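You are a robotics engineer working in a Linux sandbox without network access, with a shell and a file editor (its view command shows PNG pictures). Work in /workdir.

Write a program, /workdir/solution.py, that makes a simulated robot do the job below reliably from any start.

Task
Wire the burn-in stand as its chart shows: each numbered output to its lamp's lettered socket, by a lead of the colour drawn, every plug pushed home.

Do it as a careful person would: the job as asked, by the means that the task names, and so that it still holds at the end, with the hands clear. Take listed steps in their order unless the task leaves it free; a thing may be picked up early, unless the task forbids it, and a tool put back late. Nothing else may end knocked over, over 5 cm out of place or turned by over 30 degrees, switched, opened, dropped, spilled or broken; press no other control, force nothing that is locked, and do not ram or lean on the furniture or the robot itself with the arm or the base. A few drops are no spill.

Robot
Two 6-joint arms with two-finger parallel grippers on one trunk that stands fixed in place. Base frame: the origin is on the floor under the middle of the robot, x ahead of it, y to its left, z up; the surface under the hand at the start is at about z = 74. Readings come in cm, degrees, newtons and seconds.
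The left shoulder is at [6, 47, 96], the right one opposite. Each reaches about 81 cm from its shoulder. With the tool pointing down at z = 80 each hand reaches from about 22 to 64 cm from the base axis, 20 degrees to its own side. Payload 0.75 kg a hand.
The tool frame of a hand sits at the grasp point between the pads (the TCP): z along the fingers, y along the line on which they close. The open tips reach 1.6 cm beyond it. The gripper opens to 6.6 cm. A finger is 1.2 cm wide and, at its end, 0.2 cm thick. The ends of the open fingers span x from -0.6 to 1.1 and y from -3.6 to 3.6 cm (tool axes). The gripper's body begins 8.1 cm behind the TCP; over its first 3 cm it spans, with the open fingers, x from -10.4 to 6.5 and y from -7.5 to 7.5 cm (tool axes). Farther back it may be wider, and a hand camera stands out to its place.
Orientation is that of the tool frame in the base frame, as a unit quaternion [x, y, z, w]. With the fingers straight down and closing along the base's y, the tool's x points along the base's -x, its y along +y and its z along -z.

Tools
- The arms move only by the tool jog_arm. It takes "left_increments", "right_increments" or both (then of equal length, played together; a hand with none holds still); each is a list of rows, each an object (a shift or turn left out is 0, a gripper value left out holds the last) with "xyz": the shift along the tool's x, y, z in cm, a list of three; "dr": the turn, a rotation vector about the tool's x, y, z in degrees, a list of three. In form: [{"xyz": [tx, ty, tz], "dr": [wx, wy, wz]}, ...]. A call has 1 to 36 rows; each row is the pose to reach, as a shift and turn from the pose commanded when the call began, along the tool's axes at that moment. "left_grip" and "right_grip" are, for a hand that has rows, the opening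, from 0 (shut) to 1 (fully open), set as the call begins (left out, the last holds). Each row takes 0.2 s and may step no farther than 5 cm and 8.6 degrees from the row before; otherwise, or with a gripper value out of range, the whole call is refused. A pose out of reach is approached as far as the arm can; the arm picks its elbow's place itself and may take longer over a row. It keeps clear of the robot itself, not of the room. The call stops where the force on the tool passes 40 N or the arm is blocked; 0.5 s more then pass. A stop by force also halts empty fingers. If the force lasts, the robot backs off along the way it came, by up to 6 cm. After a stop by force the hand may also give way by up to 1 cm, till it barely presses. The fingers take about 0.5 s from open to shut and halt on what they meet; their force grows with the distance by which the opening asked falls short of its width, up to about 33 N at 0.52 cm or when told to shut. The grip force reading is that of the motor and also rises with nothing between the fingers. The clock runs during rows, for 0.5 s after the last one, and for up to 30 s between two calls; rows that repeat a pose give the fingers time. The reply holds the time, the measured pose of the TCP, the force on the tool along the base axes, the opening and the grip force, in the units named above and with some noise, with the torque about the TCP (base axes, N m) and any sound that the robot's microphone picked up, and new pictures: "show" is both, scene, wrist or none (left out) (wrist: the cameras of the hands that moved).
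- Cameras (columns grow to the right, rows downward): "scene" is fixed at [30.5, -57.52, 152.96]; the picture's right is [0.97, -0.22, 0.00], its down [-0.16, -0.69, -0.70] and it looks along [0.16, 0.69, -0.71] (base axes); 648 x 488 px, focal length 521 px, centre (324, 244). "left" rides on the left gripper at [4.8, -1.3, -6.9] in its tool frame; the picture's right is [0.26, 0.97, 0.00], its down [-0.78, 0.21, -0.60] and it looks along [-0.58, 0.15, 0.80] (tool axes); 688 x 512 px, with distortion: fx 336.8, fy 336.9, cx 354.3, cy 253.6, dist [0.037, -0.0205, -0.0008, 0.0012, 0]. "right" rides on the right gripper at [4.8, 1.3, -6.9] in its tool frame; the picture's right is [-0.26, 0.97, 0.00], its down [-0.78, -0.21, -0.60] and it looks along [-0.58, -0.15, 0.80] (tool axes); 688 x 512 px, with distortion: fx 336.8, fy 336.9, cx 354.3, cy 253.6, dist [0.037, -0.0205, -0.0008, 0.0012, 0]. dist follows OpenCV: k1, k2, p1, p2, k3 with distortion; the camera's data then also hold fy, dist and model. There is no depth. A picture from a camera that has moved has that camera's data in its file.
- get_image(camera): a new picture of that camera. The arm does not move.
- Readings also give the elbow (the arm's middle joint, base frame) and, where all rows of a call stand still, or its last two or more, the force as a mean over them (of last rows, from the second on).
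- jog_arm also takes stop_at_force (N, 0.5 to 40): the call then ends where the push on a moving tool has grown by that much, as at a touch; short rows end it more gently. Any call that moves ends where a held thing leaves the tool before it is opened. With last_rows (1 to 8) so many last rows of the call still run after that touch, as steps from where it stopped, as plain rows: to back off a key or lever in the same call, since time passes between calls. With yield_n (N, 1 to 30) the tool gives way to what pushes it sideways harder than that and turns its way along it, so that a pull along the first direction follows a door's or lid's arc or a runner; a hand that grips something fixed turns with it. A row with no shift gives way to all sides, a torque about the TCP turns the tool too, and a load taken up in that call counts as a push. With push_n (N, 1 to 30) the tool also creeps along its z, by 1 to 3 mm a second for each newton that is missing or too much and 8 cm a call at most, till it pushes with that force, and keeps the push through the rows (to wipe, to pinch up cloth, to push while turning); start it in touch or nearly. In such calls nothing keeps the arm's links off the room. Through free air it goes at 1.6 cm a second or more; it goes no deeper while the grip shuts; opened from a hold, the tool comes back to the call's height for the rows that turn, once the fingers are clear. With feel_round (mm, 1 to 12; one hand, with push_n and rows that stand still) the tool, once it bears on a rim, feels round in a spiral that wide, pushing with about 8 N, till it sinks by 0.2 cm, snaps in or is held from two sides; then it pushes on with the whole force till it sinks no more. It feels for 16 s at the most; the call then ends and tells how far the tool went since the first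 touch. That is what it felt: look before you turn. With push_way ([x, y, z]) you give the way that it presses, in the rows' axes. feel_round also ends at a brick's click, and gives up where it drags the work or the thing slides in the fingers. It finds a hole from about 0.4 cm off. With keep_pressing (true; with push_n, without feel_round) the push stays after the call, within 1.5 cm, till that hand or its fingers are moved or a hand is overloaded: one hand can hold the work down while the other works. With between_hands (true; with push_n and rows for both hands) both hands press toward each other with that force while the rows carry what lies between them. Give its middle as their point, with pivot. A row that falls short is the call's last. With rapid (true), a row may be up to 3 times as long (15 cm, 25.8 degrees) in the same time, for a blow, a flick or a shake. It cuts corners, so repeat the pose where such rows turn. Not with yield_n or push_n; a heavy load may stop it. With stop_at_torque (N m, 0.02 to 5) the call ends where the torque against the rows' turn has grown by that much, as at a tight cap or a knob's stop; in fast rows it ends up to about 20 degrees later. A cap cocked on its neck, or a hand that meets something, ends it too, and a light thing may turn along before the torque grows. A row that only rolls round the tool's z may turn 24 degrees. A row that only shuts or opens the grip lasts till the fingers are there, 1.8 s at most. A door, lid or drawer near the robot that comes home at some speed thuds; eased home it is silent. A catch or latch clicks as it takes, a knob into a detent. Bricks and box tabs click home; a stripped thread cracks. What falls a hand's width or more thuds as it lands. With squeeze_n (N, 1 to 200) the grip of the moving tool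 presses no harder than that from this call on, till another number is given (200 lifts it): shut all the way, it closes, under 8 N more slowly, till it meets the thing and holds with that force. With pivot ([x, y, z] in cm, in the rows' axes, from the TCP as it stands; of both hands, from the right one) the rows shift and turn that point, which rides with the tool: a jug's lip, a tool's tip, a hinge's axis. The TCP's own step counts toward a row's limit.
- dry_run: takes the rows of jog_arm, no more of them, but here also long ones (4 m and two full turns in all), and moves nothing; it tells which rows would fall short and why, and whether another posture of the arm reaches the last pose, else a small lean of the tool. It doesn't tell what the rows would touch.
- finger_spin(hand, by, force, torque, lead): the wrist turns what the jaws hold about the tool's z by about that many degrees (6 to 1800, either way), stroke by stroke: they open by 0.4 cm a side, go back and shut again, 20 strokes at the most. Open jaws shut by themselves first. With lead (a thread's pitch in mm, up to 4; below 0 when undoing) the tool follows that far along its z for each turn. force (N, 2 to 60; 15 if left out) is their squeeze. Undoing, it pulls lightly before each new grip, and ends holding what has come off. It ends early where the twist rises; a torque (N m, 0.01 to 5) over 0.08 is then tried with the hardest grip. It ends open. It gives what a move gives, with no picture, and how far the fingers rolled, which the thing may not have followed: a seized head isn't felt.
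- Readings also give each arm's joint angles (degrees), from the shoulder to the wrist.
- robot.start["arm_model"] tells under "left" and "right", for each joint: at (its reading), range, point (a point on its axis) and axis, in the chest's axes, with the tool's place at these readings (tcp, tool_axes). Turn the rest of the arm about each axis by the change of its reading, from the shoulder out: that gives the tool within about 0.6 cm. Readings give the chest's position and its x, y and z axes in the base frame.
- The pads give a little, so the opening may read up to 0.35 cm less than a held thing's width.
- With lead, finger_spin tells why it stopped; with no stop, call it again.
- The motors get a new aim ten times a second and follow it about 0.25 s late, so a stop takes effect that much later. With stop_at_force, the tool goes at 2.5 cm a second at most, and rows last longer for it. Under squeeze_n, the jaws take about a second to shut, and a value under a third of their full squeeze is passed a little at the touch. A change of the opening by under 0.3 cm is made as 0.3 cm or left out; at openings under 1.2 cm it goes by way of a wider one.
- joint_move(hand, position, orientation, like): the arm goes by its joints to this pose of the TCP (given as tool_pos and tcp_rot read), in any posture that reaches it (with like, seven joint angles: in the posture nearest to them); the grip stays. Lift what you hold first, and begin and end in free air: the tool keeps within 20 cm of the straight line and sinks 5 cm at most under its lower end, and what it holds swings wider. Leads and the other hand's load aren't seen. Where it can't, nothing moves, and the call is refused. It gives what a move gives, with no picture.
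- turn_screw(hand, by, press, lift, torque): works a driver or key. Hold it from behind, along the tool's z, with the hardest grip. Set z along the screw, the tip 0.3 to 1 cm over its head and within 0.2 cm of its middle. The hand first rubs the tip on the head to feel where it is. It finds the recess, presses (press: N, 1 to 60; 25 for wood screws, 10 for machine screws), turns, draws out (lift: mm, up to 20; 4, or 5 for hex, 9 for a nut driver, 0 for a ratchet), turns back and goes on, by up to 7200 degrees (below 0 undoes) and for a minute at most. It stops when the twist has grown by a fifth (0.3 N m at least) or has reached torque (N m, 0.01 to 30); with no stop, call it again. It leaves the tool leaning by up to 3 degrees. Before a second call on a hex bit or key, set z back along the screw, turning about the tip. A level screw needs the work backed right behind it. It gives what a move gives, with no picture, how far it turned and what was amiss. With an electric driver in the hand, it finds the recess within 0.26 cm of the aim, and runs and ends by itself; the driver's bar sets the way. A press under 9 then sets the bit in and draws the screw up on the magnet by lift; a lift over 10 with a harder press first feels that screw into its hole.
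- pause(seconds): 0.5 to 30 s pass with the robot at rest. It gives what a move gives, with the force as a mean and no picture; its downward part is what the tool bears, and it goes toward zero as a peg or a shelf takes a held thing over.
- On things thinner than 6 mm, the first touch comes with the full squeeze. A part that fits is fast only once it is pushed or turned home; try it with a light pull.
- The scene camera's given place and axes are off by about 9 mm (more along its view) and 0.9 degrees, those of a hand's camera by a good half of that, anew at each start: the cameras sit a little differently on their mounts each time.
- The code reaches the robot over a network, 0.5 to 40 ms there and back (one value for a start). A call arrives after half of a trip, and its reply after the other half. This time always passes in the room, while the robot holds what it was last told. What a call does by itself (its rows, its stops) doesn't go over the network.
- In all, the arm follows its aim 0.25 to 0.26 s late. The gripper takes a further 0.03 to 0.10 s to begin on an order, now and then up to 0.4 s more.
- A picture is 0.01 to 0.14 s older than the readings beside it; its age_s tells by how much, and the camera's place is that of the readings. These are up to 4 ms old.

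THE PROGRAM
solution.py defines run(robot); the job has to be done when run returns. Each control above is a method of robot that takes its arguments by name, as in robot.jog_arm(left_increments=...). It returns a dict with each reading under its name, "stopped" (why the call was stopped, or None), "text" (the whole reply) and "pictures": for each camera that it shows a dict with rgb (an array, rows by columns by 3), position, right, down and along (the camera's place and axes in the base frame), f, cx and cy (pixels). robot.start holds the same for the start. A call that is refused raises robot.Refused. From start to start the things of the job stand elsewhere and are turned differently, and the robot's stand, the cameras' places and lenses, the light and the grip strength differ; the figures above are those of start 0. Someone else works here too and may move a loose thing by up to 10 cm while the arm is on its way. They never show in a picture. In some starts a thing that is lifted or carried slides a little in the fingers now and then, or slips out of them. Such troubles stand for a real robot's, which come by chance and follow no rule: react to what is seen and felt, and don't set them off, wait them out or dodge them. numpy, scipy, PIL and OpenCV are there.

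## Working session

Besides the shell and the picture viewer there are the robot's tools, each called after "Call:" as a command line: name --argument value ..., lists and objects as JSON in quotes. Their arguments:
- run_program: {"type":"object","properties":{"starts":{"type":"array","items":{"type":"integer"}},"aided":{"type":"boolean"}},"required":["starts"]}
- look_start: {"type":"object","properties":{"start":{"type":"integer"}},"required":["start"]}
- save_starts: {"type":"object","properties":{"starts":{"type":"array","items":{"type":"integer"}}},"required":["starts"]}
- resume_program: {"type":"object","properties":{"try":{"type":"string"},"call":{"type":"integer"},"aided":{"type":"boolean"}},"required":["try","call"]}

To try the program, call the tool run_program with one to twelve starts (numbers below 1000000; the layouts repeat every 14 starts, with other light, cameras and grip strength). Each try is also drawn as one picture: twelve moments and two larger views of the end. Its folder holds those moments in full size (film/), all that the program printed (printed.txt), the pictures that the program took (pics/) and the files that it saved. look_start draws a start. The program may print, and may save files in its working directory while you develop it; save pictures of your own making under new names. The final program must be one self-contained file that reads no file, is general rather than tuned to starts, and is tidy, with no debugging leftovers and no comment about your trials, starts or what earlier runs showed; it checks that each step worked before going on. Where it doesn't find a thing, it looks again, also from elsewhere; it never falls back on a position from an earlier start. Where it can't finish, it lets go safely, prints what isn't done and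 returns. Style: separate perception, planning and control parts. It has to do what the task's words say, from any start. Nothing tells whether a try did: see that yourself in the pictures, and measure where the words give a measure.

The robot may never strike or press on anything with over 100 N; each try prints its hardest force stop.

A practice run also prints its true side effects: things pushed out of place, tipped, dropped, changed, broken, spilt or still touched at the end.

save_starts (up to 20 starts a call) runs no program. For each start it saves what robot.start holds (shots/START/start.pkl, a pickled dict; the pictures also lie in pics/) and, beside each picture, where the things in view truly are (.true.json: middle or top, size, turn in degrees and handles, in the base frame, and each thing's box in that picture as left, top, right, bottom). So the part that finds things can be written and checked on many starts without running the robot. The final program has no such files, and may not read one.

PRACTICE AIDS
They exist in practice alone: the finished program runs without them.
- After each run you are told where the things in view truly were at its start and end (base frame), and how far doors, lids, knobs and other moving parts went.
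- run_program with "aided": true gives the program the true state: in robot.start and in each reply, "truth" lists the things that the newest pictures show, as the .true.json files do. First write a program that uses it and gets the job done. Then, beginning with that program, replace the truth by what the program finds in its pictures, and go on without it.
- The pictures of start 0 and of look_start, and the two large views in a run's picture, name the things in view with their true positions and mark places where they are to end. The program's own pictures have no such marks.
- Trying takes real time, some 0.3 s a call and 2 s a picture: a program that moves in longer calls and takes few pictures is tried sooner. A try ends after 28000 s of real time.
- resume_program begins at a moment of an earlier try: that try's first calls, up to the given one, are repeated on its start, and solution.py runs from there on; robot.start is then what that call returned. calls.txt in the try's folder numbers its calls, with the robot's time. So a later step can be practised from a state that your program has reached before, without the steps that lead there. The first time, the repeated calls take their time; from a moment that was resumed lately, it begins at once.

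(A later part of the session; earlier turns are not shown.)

View /workdir/tmp/m.png

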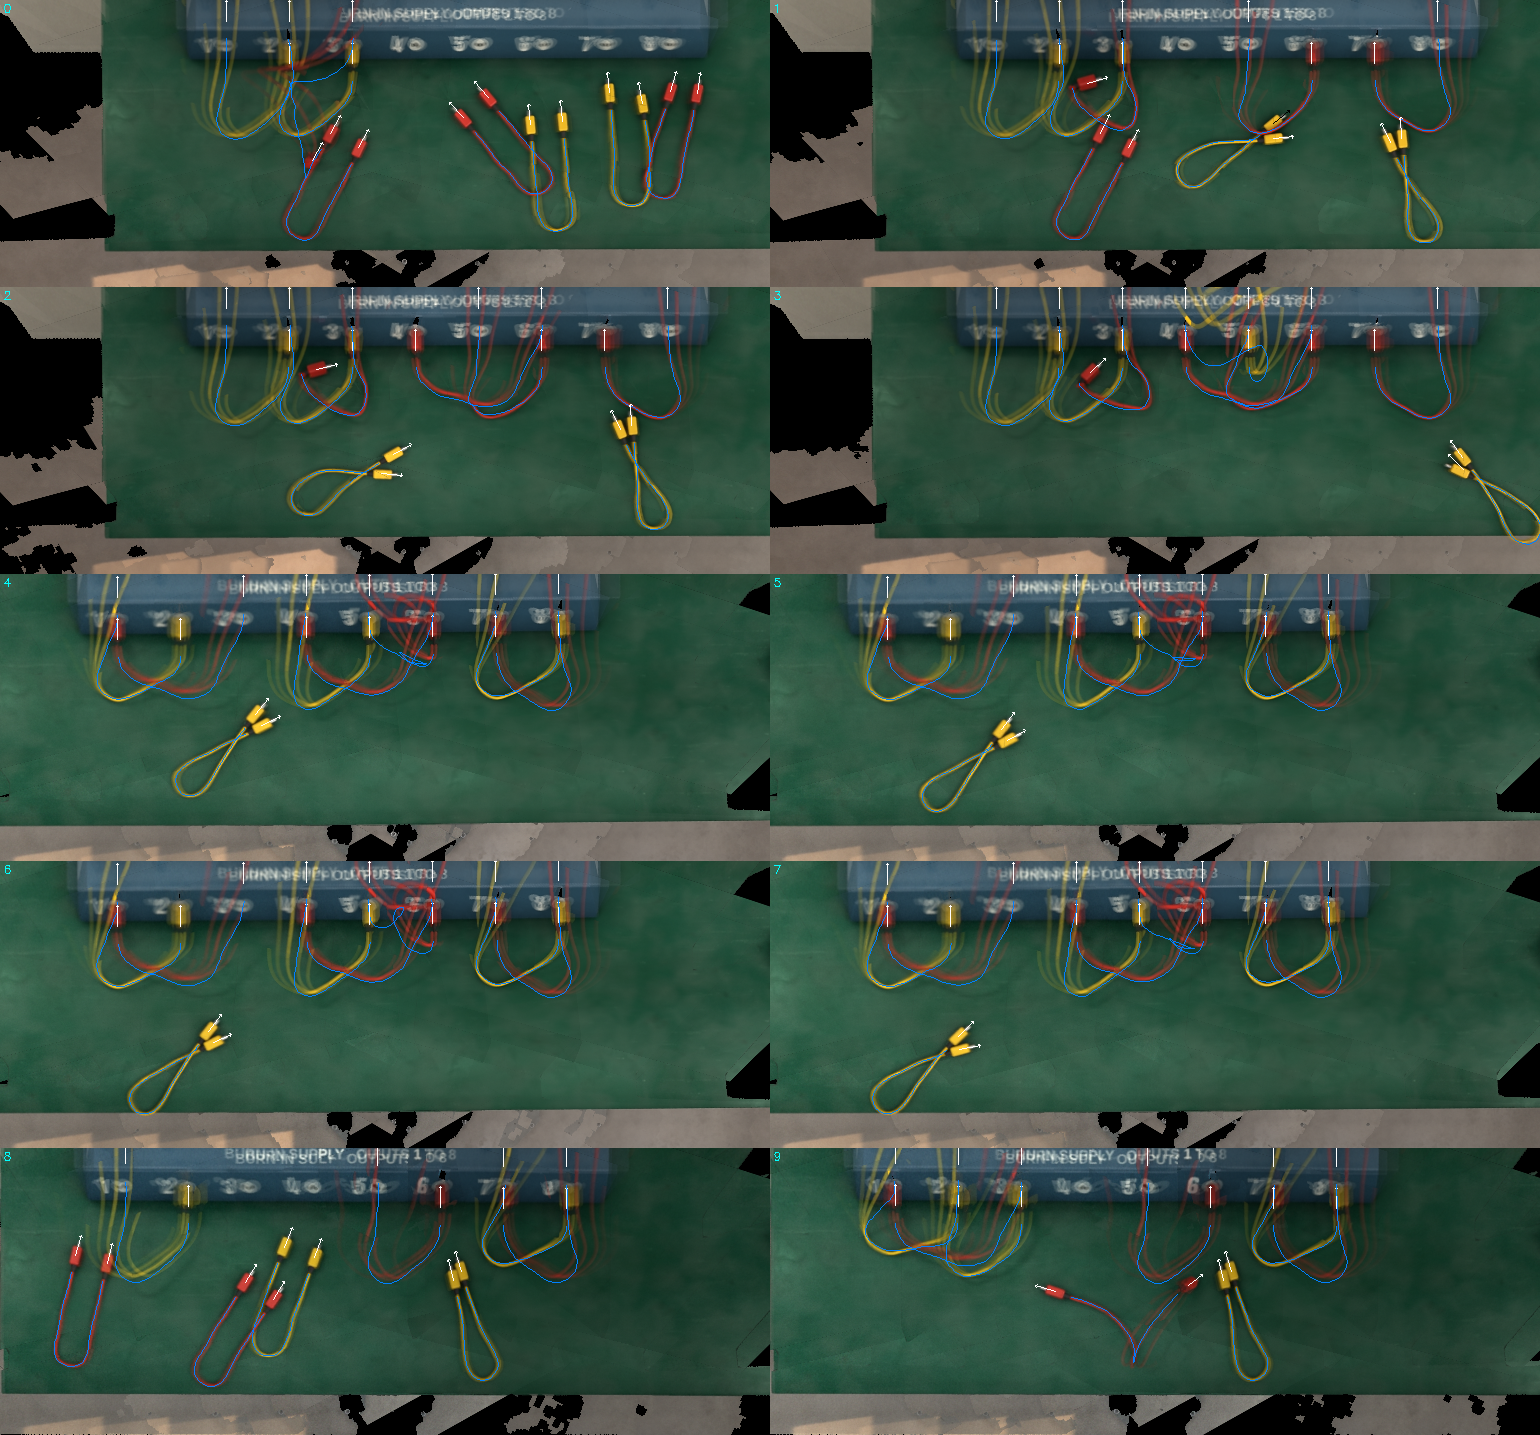

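```bash
cd /workdir; wc -l src/*.py; cat src/d_plan.py
```

```text
   229 src/a_geom.py
   301 src/b_calib.py
   472 src/c_leads.py
   479 src/d_plan.py
    27 src/dev.py
   195 src/e_arm.py
   391 src/f_job.py
  2094 total


# ---------------------------------------------------------------- planning

STAND_OFF = 3.5
CARRY_HEIGHT = 10.5
# A lead hangs free from a plug that is held this high, with its far plug so far behind the held one.
HANGING_HEIGHT, HANGING_SETBACK = 37.0, 6.0
LEANS = (28, 22, 35, 42, 16, 48)
ROLLS = (0, 12, 22)
# The strip of the table, in the stand's frame, on which leads may be put down.
TABLE_STRIP = (-22.5, -8.0)
# Limits that keep an arm off the robot's trunk: least x of the fingers and of the hand, and most bend of the elbow.
TRUNK_LIMITS = (27.5, 18.5, 146.0)
# A plug that is carried farther than this from its loose mate, boot to boot, drags it along.
DRAG_LENGTH = 20.5
# A grip that costs more than this is not worth trying.
HINDERED = 2.6
AIMS = ((0, 0), (0, 0.3), (0, -0.3), (0, 0), (0.28, 0.16), (-0.28, 0.16), (0.28, -0.16), (-0.28, -0.16), (0, 0.55), (0, -0.55))


class History:
    """What has been done and what has gone wrong, so that a failed move is not simply made again."""

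    def __init__(self):
        # Places and grips of picks that failed, and places where leads were taken or put since the last plug went in.
        self.failed_grips, self.tried_spots = [], []
        # For each line of the chart: how far it is put back in the order, and how often its lead has been shifted.
        self.delays, self.detours = Counter(), Counter()
        # For each socket: insertions given up, pushes that missed the bore, and pushes on a plug that was in already.
        self.refusals, self.misses, self.pushes = Counter(), Counter(), Counter()

    def aim(self, socket):
        """Where to aim the pin, in the stand's axes from the socket's middle: each miss leads to the next place round it."""
        return np.r_[0, AIMS[self.misses[socket] % len(AIMS)]]


class Grip:
    """How the fingers take a plug: how far forward, how wide they open, and how much higher than usual."""

    def __init__(self, forward=0.0, opening=2.5, raised=0.0):
        self.forward, self.opening, self.raised = forward, opening, raised
        self.cost = abs(forward) + (2.5 - opening) + 3 * raised

    def hold(self, lean):
        """The tool's pose in the plug's frame; the fingertips end just above the plug's underside."""
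        rotation = hand_rotation(0, lean)
        corner = FINGER_CORNERS[0] * [1, 0, 1]
        return pose(rotation, np.array([self.forward - 0.35, 0, 0.2 + self.raised - BODY_HALF[2]]) - rotation @ corner)

    def hindrance(self, balls):
        """How much the balls, given in the plug's frame, are in the way of the fingers as they come down, shut and lift."""
        x, y, z, radius = balls[:, 0] - self.forward, np.abs(balls[:, 1]), balls[:, 2], balls[:, 3]
        margin = radius + 0.12
        rise = np.max([0 * x, 1.1 * (-0.35 - x - margin), 6 * (x - 0.6 - margin), 3 * (y - self.opening / 2 - 0.2 - margin)], 0)
        depth = z + radius - (0.2 + self.raised - BODY_HALF[2] + rise)
        beside = ramp(depth, -0.05, 0.2) * np.interp(rise, (0.3, 1.5, 6), (1, 0.25, 0)) * (y + margin > BODY_HALF[1])
        overhead = (z > 0.55) * ramp(np.abs(balls[:, 0] - 0.2), 2.7, 2.0) * ramp(y, self.opening / 2 + 0.5, self.opening / 2)
        return np.max(np.maximum(beside, overhead), initial=0)


GRIPS = [Grip(forward, opening, raised) for raised in (0.0, 0.4) for opening in (2.5, 1.95) for forward in (0.0, 0.3, -0.45)]
CORD_GRIP = Grip(opening=2.0, raised=-0.25)


def cord_balls(cord):
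    points = ndimage.zoom(cord, (3, 1), order=1) if len(cord) > 1 else np.zeros((0, 3))
    return np.column_stack([points, np.full(len(points), CORD_RADIUS)])


def body_balls(plug):
    return np.column_stack([apply(plug.frame, np.outer([-1.8, -0.7, 0, 0.7, 1.9], [1, 0, 0])), [0.4, 0.7, 0.7, 0.7, 0.25]])


def obstacles(plugs):
    """Balls, each a place and a radius, that cover these plugs and their halves of the cords."""
    cords = [cord_balls(plug.cord[:len(plug.cord) // 2 + 1]) for plug in plugs if plug.cord is not None]
    return np.vstack([np.zeros((0, 4))] + [body_balls(plug) for plug in plugs] + cords)


def stand_balls(stand):
    """Balls that line the front and the ends of the stand."""
    inside = STAND_HALF_WIDTH - 0.5
    rim = [(0.5, y) for y in np.linspace(-inside, inside, 60)] + [(x, y) for x in np.arange(1.5, 9) for y in (-inside, inside)]
    points = apply(stand, [(x, y, z) for x, y in rim for z in (-1.5, STAND_PROFILE[0][1] - 0.5)])
    return np.column_stack([points, np.full(len(points), 0.5)])


def seen_from(frame, balls):
    return np.column_stack([apply(inverse(frame), balls[:, :3]), balls[:, 3]])


def crowding(balls, frame, low, high):
    """How many of the balls reach into a box of a frame."""
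    balls = seen_from(frame, balls)
    return ((balls[:, :3] + balls[:, 3:] > low) & (balls[:, :3] - balls[:, 3:] < high)).all(1).sum()


def grip_costs(balls, plug, socket, history):
    """What each grip on a plug costs among the balls of the other leads. After a refusal, grips farther back are preferred."""
    failed = [grip for place, grip in history.failed_grips if np.linalg.norm(place - plug.centre) < 2.0]
    farther_back = history.refusals[socket] % 3 > 0
    balls = seen_from(levelled(plug.frame), np.vstack([balls, cord_balls(plug.cord[3:]), body_balls(plug.mate)]))
    return {grip: grip.cost + 4 * grip.hindrance(balls) + 2 * failed.count(grip) + len(failed) + (farther_back and grip.forward >= 0)
            for grip in GRIPS}


def finger_gap(hold):
    """How far the fingers stay from the stand's face when a plug that is held like this is home."""
    edge = apply(hold, FINGER_EDGE)
    return BODY_HALF[0] - np.interp([0, FACE_ABOVE_SOCKET], edge[:, 2], edge[:, 0]).max()


def is_secure(hold):
    """Whether the fingertips still have a good part of a plug's body between them."""
    x, _, z = apply(hold, FINGER_CORNERS).T
    return z.min() < 0.3 and x.max() > -0.7 and x.min() < 0.7


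def seated_pose(stand, socket, gap=0.0, roll=0.0):
    """A plug's pose before a socket, with this gap between its body and the stand."""
    return stand @ pose(turn([roll, 0, 0]), socket_point(*socket) - [BODY_HALF[0] + gap, 0, 0])


def pin_miss(stand, socket, frame):
    """Where a plug's pin is, in the stand's axes, from where it is when the plug is home."""
    return apply(inverse(seated_pose(stand, socket)) @ frame, [PIN_TIP, 0, 0]) - [PIN_TIP, 0, 0]


def socket_at(stand, frame):
    """The socket that a plug with this frame is in, or None."""
    return next((socket for socket in np.ndindex(2, COLUMNS) if (np.abs(pin_miss(stand, socket, frame)) < [1.5, 0.6, 0.6]).all()), None)


def levelled(frame):
    """A plug's pose without its roll, which the fingers undo."""
    return pose(plug_rotation(heading_of(frame[:3, 0]), np.degrees(np.arcsin(frame[2, 0]))), frame[:3, 3])


def at_height(frame, height):
    return shifted(frame, [0, 0, height - frame[2, 3]])


def hand_clearance(stand, tool):
    """Height of the hand, less its fingers, above the table and the stand."""
    points = apply(inverse(stand) @ tool, HAND_POINTS)
    floor = np.full(len(points), -OUTPUT_HEIGHT)
    for front, height in STAND_PROFILE:
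        floor[(points[:, 0] > front - 0.8) & (np.abs(points[:, 1]) < STAND_HALF_WIDTH + 1)] = height
    return (points[:, 2] - floor).min()


def trunk_cost(tool, angles):
    """Grows where the hand or the folded arm comes too near the robot's trunk."""
    fingers, hand, elbow = TRUNK_LIMITS
    return 1.5 * max(0, fingers - tool[0, 3], hand - apply(tool, HAND_POINTS)[:, 0].min(), 0.2 * (angles[2] - elbow))


def route_cost(arm, stand, tools):
    """How awkward it is to take the tool straight from pose to pose, and the posture to start in; inf if it can't be done."""
    path = [arm.posture(tools[0])]
    if path[0] is None or arm.posture(tools[-1]) is None:
        return np.inf, None
    cramp = trunk_cost(tools[0], path[0])
    for start, end in zip(tools, tools[1:]):
        step = difference(end, start)
        count = int(max(np.linalg.norm(step[:3]) / 4, np.linalg.norm(step[3:]) / 8)) + 1
        for share in np.arange(1, count + 1) / count:
            tool = moved(start, step * share)
            path.append(arm.solve(tool, path[-1]))
            if path[-1] is None or arm.chain.margin(path[-1]) < 7 or path[-1][4] < 6 or path[-1][2] < 20 or hand_clearance(stand, tool) < 1.5:
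                return np.inf, None
            cramp = max(cramp, trunk_cost(tool, path[-1]))
    path = np.array(path)
    stretch = 0.15 * max(0, 14 - path[:, 4].min()) + 0.2 * max(0, 16 - path[-1, 4]) + 0.08 * max(0, 40 - path[:, 2].min())
    return cramp + stretch, path[0]


class Transfer:
    """A way to take a plug somewhere: the arm, its grip and hold, and the plug's last poses.

    With a landing, the whole lead is lifted and its far plug is set down on that spot first.
    """

    def __init__(self, stand, frame, arm, grip, hold, way, cost, socket=None, roll=0.0):
        self.stand, self.frame, self.arm, self.grip, self.hold, self.way = stand, frame, arm, grip, hold, way
        self.cost, self.socket, self.roll, self.posture, self.landing = cost, socket, roll, None, None

    def approach(self, frame):
        """Tool poses on the way down to a plug with this frame; the last is the grasp, kept off the table."""
        tool = frame @ self.hold
        lowest = apply(tool, FINGER_CORNERS)[:, 2].min()
        grasp = shifted(tool, [0, 0, max(0, table_height(self.stand) + 0.2 + self.grip.raised - lowest)])
        back = unit(grasp[:3, 0] * [1, 1, 0])
        return [shifted(lifted(grasp, above), back * behind) for behind, above in ((2, 13), (1.5, 4.5), (0, 1.7), (0, 0))]

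    def carry(self, frame):
        """The plug's poses from this one on: out of its socket if it is in one, up, over the other leads, and down."""
        places = [frame @ pose(position=[-STAND_OFF, 0, 0])] if socket_at(self.stand, frame) else []
        start, end = (places or [frame])[0], self.way[0]
        height, top = table_height(self.stand) + np.array([CARRY_HEIGHT, HANGING_HEIGHT])
        if self.landing is not None:
            hanging = pose(end[:3, :3], self.landing + HANGING_SETBACK * end[:3, 0])
            return [at_height(start, top), at_height(hanging, top), at_height(end, height)] + self.way
        if np.linalg.norm((end - start)[:2, 3]) < 2.5:
            height = max(start[2, 3], end[2, 3]) + 0.5
        return places + [at_height(start, max(height, start[2, 3] + 0.5)), at_height(end, height)] + self.way

    def route(self):
        tools, places = self.approach(self.frame), self.carry(self.frame)
        if self.socket is not None:
            places.append(seated_pose(self.stand, self.socket, -0.5, self.roll))
        return tools + [place @ inverse(self.frame) @ tools[-1] for place in places]


class Tow(Transfer):
    """A way to drag a lead over the table by its cord. The frame is that of a plug that would lie where the cord is taken."""

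    def carry(self, frame):
        return [shifted(frame, [0, 0, 0.8]), shifted(self.way[0], [0, 0, 0.8]), shifted(self.way[0], [0, 0, 0.4])]


class Push(Transfer):
    """A way to push home a plug that is in its socket already."""

    def carry(self, frame):
        return []


def easiest(transfers):
    """The cheapest of the transfers that its arm can make, or None."""
    best = None
    for transfer in sorted(transfers, key=lambda transfer: transfer.cost):
        if best is not None and best.cost < transfer.cost + 0.2:
            break
        cost, transfer.posture = route_cost(transfer.arm, transfer.stand, transfer.route())
        transfer.cost += cost
        if transfer.cost < (np.inf if best is None else best.cost):
            best = transfer
    return best


def descent_shift(balls, stand, socket):
    """From the stand-off before a socket to the clearest place to come down."""
    ready = seated_pose(stand, socket, STAND_OFF)
    shifts = [stand[:3, :3] @ [-back, aside, 0] for back in (0, 4) for aside in (0, -3.5, 3.5)]
    return min(shifts, key=lambda shift: np.linalg.norm(shift) + crowding(balls, shifted(ready, shift), [-2.3, -1.2, -0.7], [2.6, 1.2, CARRY_HEIGHT]))


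def plan_insertion(arms, stand, frame, costs, socket, descent=np.zeros(3)):
    """The easiest transfer of a plug straight to a socket, or None. costs: what each grip costs."""
    transfers, present = [], socket_at(stand, frame)
    kind = Push if present == socket else Transfer
    for lean, roll, arm in itertools.product(LEANS, ROLLS, arms):
        grip = min((grip for grip in costs if finger_gap(grip.hold(lean)) > 0.45), key=costs.get)
        cost, roll = costs[grip] + 0.06 * abs(lean - LEANS[0]) + 0.05 * roll, -SIDES[arm.side] * roll
        ready = seated_pose(stand, socket, STAND_OFF, roll)
        start = frame if present is None else pose(ready[:3, :3], frame[:3, 3])
        transfers.append(kind(stand, start, arm, grip, grip.hold(lean), [shifted(ready, descent), ready], cost, socket, roll))
    return easiest(transfers)


def drag_cost(balls, stand, plug, place):
    """How badly a plug's mate fares if the plug is taken to this place: a loose one must not be dragged under other cords."""
    tail = apply(place, [BOOT_END, 0, 0])
    if plug.mate.socket is not None:
        return np.inf if np.linalg.norm(plug.mate.tail - tail) > CORD_LENGTH - 7 else 0.0
    gap = (plug.mate.tail - tail) * [1, 1, 0]
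    if np.linalg.norm(gap) < DRAG_LENGTH:
        return 0.0
    lying = at_height(pose(plug_rotation(heading_of(gap)), tail + unit(gap) * (DRAG_LENGTH - BOOT_END)), table_height(stand) + BODY_HALF[2])
    over = crowding(balls, lying, [-5, -2, 1.8], [3.2, 2, CARRY_HEIGHT])
    return min(1.5 * over, 9.0)


def curl_cost(plug, heading, socket, far_socket):
    """What it costs if turning a plug to this heading, and on to its socket, winds a curl into its cord."""
    needed = 180 * np.sign(socket[1] - far_socket[1]) - winding(plug) - plug.mate.heading
    return 4.0 * (abs(needed - wrap(heading - plug.heading)) > 180)


def resting_places(balls, stand, plug, near, tried):
    """Poses for a plug on the table: first those that are clear, near a point and not among the places tried."""
    places, away = [], 2.5 * round((plug.centre[1] - near[1]) / 2.5)
    for x, y in itertools.product(stand[0, 3] + TABLE_STRIP[1] - np.arange(0, 13, 3), near[1] + np.arange(min(away, -20), max(away, 20) + 1, 2.5)):
        spot = np.array([x, y, table_height(stand) + BODY_HALF[2] + 0.1])
        crowd = crowding(balls, pose(position=spot), [-2.5, -2, -1], [3, 2, CARRY_HEIGHT])
        cost = (0.25 * np.linalg.norm((spot - near)[:2]) + min(0.5 * crowd, 4 + 0.1 * crowd)
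                + 3 * sum(np.linalg.norm(spot - old) < 3.5 for old in tried))
        for heading in (0, -30, 30, -75, 75):
            place = pose(plug_rotation(heading), spot)
            places.append((cost + 0.02 * abs(heading) + drag_cost(balls, stand, plug, place), place))
    return sorted((place for place in places if place[0] < np.inf), key=lambda place: place[0])


def plan_relocation(arms, stand, balls, plug, costs, socket, far_socket, tried):
    """A transfer of a plug to a place on the table from which it can be taken to its socket, or at least toward it."""
    frame, grip, best = levelled(plug.frame), min(costs, key=costs.get), None
    holds = [(0.04 * abs(lean - LEANS[0]), grip.hold(lean)) for lean in (28, 16, 38, 0)]
    holds += [(1.5, pose(turn([0, 0, 180])) @ grip.hold(lean)) for lean in (0, -16)]
    picks = [(arm, hold, cost) for cost, hold in holds for arm in arms
             if route_cost(arm, stand, Transfer(stand, frame, arm, grip, hold, [], cost).approach(frame))[0] < np.inf]
    for place_cost, place in resting_places(balls, stand, plug, seated_pose(stand, socket, 9)[:3, 3], tried):
        if best is not None and best[0] < place_cost + 0.6:
            break
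        curl = curl_cost(plug, heading_of(place[:3, 0]), socket, far_socket)
        if np.abs(difference(place, frame) / [3, 3, 3, 25, 25, 25]).max() < 1 or (best is not None and best[0] < place_cost + curl + 0.6):
            continue
        transfer = easiest([Transfer(stand, frame, arm, grip, hold, [place], cost) for arm, hold, cost in picks])
        if transfer is None:
            continue
        sprung = place @ pose(turn([0, 0, 35 * np.sign(place[1, 3] - plug.mate.centre[1])]))
        onward = [plan_insertion(arms, stand, lying, {grip: grip.cost for grip in GRIPS}, socket) for lying in (place, sprung)]
        cost = place_cost + curl + 0.3 * transfer.cost + sum(6 if way is None else 0.5 * way.cost for way in onward)
        if best is None or cost < best[0]:
            best = cost, dearer(transfer, costs[grip] + curl + drag_cost(balls, stand, plug, place))


def hoisted(transfer, balls, far_socket):
    """Gives a transfer a landing in the clear, on the side of the far plug's socket; what lies on the lead slides off as it is lifted."""
    stand, end = transfer.stand, transfer.way[-1][:3, 3]
    options = []
    for before, aside in itertools.product((11, 14, 17), (-16, -13, -10, 10, 13, 16)):
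        spot = np.array([stand[0, 3] - before, end[1] + aside, table_height(stand)])
        crowd = crowding(balls, pose(position=spot), [-3, -3.5, -1], [3, 3.5, CARRY_HEIGHT])
        options.append((min(0.3 * crowd, 3 + 0.05 * crowd), 0.1 * abs(spot[1] - seated_pose(stand, far_socket)[1, 3]), spot))
    for crowd, _, spot in sorted(options, key=lambda option: option[0] + option[1]):
        transfer.landing = spot
        if route_cost(transfer.arm, stand, transfer.route())[0] < np.inf:
            return dearer(transfer, 0.5 * crowd)
    transfer.landing = None
    return dearer(transfer, 6)


def towed(plug, index, goal):
    """Where a plug ends when a point of its cord is dragged to a goal, taking the cord for a string."""
    length = 0.9 * CORD_LENGTH * index / (len(plug.cord) - 1)
    length = max(length, np.linalg.norm(plug.tail - plug.cord[index]))
    gap = (plug.tail - goal) * [1, 1, 0]
    if np.linalg.norm(gap) < length + 1:
        return levelled(plug.frame)
    return pose(plug_rotation(heading_of(gap)), goal + unit(gap) * (length - BOOT_END))


def exposure_cost(balls, stand, frame):
    """Grows with what lies over a plug with this frame and its cord, with how far under it the plug is, and with what lies beside it."""
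    over = crowding(balls, frame, [-9, -1.8, 1.5], [3.2, 1.8, CARRY_HEIGHT])
    beside = crowding(balls, frame, [-1.5, -2, -1], [1.5, 2, 1.5])
    depth = max(0, frame[0, 3] - stand[0, 3] + 17)
    return min(2.0 * over, 5 + 0.6 * depth) + min(0.4 * beside, 2.5 + 0.05 * beside) + 0.01 * abs(heading_of(frame[:3, 0]))


def plan_tow(arms, stand, balls, plug, tried):
    """A way to drag a lead by its cord so that its loose plugs come to lie in the clear, or None."""
    cord, last, options = plug.cord, len(plug.cord) - 1, []
    ends = [end for end in (plug, plug.mate) if end.socket is None]
    for index in range(3, last - 2, 2):
        spot = cord[index] * [1, 1, 0] + [0, 0, max(cord[index, 2] - 0.4, table_height(stand)) + BODY_HALF[2]]
        frame = pose(plug_rotation(heading_of(cord[index - 1] - cord[index + 1])), spot)
        around = np.vstack([balls, cord_balls(cord[:max(index - 3, 0)]), cord_balls(cord[index + 4:]), body_balls(plug), body_balls(plug.mate)])
        if crowding(around, frame, [-1.0, -1.5, -1], [1.2, 1.5, CARRY_HEIGHT]) or spot[0] > stand[0, 3] - 3:
            continue
        for bearing, distance in itertools.product(range(0, 360, 30), (4, 6, 8, 10, 13)):
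            goal = spot + distance * plug_rotation(bearing)[:, 0]
            goal[2] = table_height(stand) + BODY_HALF[2]
            slack = CORD_LENGTH * (last - index) / last - np.linalg.norm(goal - plug.mate.tail)
            if not TABLE_STRIP[0] < goal[0] - stand[0, 3] < TABLE_STRIP[1] or (plug.mate.socket is not None and slack < 2.5):
                continue
            frames = [towed(end, index if end is plug else last - index, goal) for end in ends]
            swept = crowding(balls, pose(plug_rotation(bearing), goal), [-distance, -1.8, 0], [1.5, 1.8, CARRY_HEIGHT])
            risk = (0.7 * (spot[2] - goal[2]) + min(1.5 * swept, 7 + 0.1 * swept) + 5 * np.allclose(frames[0], levelled(plug.frame))
                    + 3 * sum(np.linalg.norm(spot - old) < 2.5 for old in tried))
            cost = (risk + 0.12 * distance + 0.015 * abs(bearing - 180) + sum(exposure_cost(balls, stand, lying) for lying in frames)
                    + 3 * (len(frames) == 2 and np.linalg.norm((frames[0] - frames[1])[:3, 3]) < 3.5))
            options.append((cost, risk, frame, pose(frame[:3, :3], goal)))
    for _, risk, frame, goal in sorted(options, key=lambda option: option[0])[:80]:
        holds = [(0.1 * abs(lean - 8), pose(turn([0, 0, sense])) @ CORD_GRIP.hold(lean)) for sense in (0, 180) for lean in (8, 20, -10)]
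        tow = easiest([Tow(stand, frame, arm, CORD_GRIP, hold, [goal], cost) for cost, hold in holds for arm in arms])
        if tow is not None and tow.cost < 2.5:
            note("  tow", round(_, 1), round(risk, 1), frame[:3, 3], goal[:3, 3])  # dev
            tow.cost = 1.5 * risk
            return tow
    return None


def line_sockets(line):
    return (0, line[0]), (1, line[1])


def assign_leads(stand, lines, leads):
    """Pairs lines of the chart with leads of their colour, so that the leads travel little."""
    pairs = []
    for colour in range(len(COLOURS)):
        own_lines, own_leads = [line for line in lines if line[2] == colour], [lead for lead in leads if lead.colour == colour]
        if own_lines and own_leads:
            wanted = [sum(seated_pose(stand, socket)[1, 3] for socket in line_sockets(line)) for line in own_lines]
            found = [lead.centre[1] + lead.mate.centre[1] for lead in own_leads]
            pairs += [(own_lines[i], own_leads[j]) for i, j in zip(*linear_sum_assignment(np.subtract.outer(wanted, found) ** 2))]
    return pairs


def order_cost(stand, line, lead, lines, leads):
    """How much it would hinder the rest to wire this line now: leads on top go first, and so does all that its cord would cover."""
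    low, high = sorted(line[:2])
    cost = 3.0 * min(lead.covered + lead.mate.covered, 2) + 2.0 * sum(low < output < high for output, _, _ in lines) + 0.3 * low
    cost -= 4.0 * (lead.trapped or lead.mate.trapped)
    for other in leads:
        if other is not lead:
            x, y, _ = apply(inverse(stand), [other.centre, other.mate.centre]).T
            cost += 3.0 * ((x > -13) & (y > socket_point(0, high)[1] - 2.5) & (y < socket_point(0, low)[1] + 2.5)).any()
    return cost


def first_choices(stand, line, lead):
    """Either plug of a loose lead may go first, to the socket on its side of the cord's bend, but not across its mate; with the costs."""
    sockets = sorted(line_sockets(line), key=lambda socket: socket[1])
    plugs = sorted((lead, lead.mate), key=lambda plug: winding(plug) + plug.mate.heading - plug.heading)
    beyond = [side * (plug.mate.centre[1] - seated_pose(stand, socket)[1, 3]) for side, plug, socket in zip((1, -1), plugs, sockets)]
    return [(socket[0] + np.clip(1.5 * (far + 3), 0, 12), plug, socket) for far, plug, socket in zip(beyond, plugs, sockets)]


def is_blocked(stand, plugs, plug, socket):
    """Whether a plug that does not belong there sits in this socket, or holds this plug's lead fast in another one."""
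    strays = [other for other in plugs if other is not plug and other.socket is None and socket_at(stand, other.frame)]
    return any(stray is plug.mate or socket_at(stand, stray.frame) == socket for stray in strays)


def choices(stand, chart, plugs):
    """What could be done next: the cost, the line of the chart, the plug and its socket. A lead that is begun goes first."""
    taken = {plug.socket for plug in plugs}
    paired = [plug for plug in plugs if plug.mate is not None]
    found = []
    for plug in paired:
        if plug.socket is not None and plug.mate.socket is None:
            alone = all(other.doubt < SURE for other in plugs if other.colour == plug.colour and other not in (plug, plug.mate))
            cost = -10 + (0 if alone else np.clip(plug.doubt - SURE, 0, 20))
            found += [(cost, plug.line, plug.mate, socket) for socket in line_sockets(plug.line) if socket not in taken]
    lines = [line for line in chart if taken.isdisjoint(line_sockets(line))]
    leads = [plug for plug in paired if plug.socket is None and plug.mate.socket is None and plug.centre[1] > plug.mate.centre[1]]
    for line, lead in assign_leads(stand, lines, leads):
        line_cost = order_cost(stand, line, lead, lines, leads) + np.clip(lead.doubt - SURE, 0, 6)
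        found += [(line_cost + cost, line, plug, socket) for cost, plug, socket in first_choices(stand, line, lead)]
    found = [(cost + 30 * is_blocked(stand, plugs, plug, socket), line, plug, socket) for cost, line, plug, socket in found]
    return found + [(40, plug.line, plug, plug.socket) for plug in paired if plug.proud]


def plan_move(arms, stand, plugs, line, plug, socket, history):
    """The next move that brings a plug to its socket or nearer to that, or None."""
    tried, detours, far_socket = history.tried_spots, history.detours[line], line_sockets(line)[1 - socket[0]]
    balls, lying = obstacles([other for other in plugs if other not in (plug, plug.mate)]), socket_at(stand, plug.frame) is None
    costs = grip_costs(np.vstack([balls, stand_balls(stand)]) if lying else balls, plug, socket, history)
    move = plan_insertion(arms, stand, levelled(plug.frame), costs, socket, descent_shift(balls, stand, socket))
    move = dearer(move, lying * curl_cost(plug, 0, socket, far_socket))
    if plug.mate.socket is None:
        move = dearer(move, drag_cost(balls, stand, plug, seated_pose(stand, socket, STAND_OFF / 2)))
    if not isinstance(move, Push) and (move is None or move.cost > min(costs.values()) + 3.5 + detours):
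        move = cheaper(move, dearer(plan_relocation(arms, stand, balls, plug, costs, socket, far_socket, tried), 3 + detours))
    if not lying:
        return move
    if move is not None and plug.mate.socket is None and plug.covered + plug.mate.covered:
        move = hoisted(move, balls, far_socket)
    hindered = min(costs.values()) > HINDERED or plug.quality <= FAINT
    risk, tow_cost = max(12 * hindered, 8 * plug.trapped, 6 * plug.mate.trapped), 5 + 1.5 * detours
    move = dearer(move, risk)
    if move is None or (risk > 0 and tow_cost < move.cost):
        end = plug.mate if plug.mate.trapped and not (hindered or plug.trapped) else plug
        move = cheaper(move, dearer(plan_tow(arms, stand, balls, end, tried), tow_cost))
    return move


def cheaper(*transfers):
    return min((transfer for transfer in transfers if transfer is not None), key=lambda transfer: transfer.cost, default=None)


def dearer(transfer, extra):
    if transfer is not None:
        transfer.cost += extra
    return transfer
```

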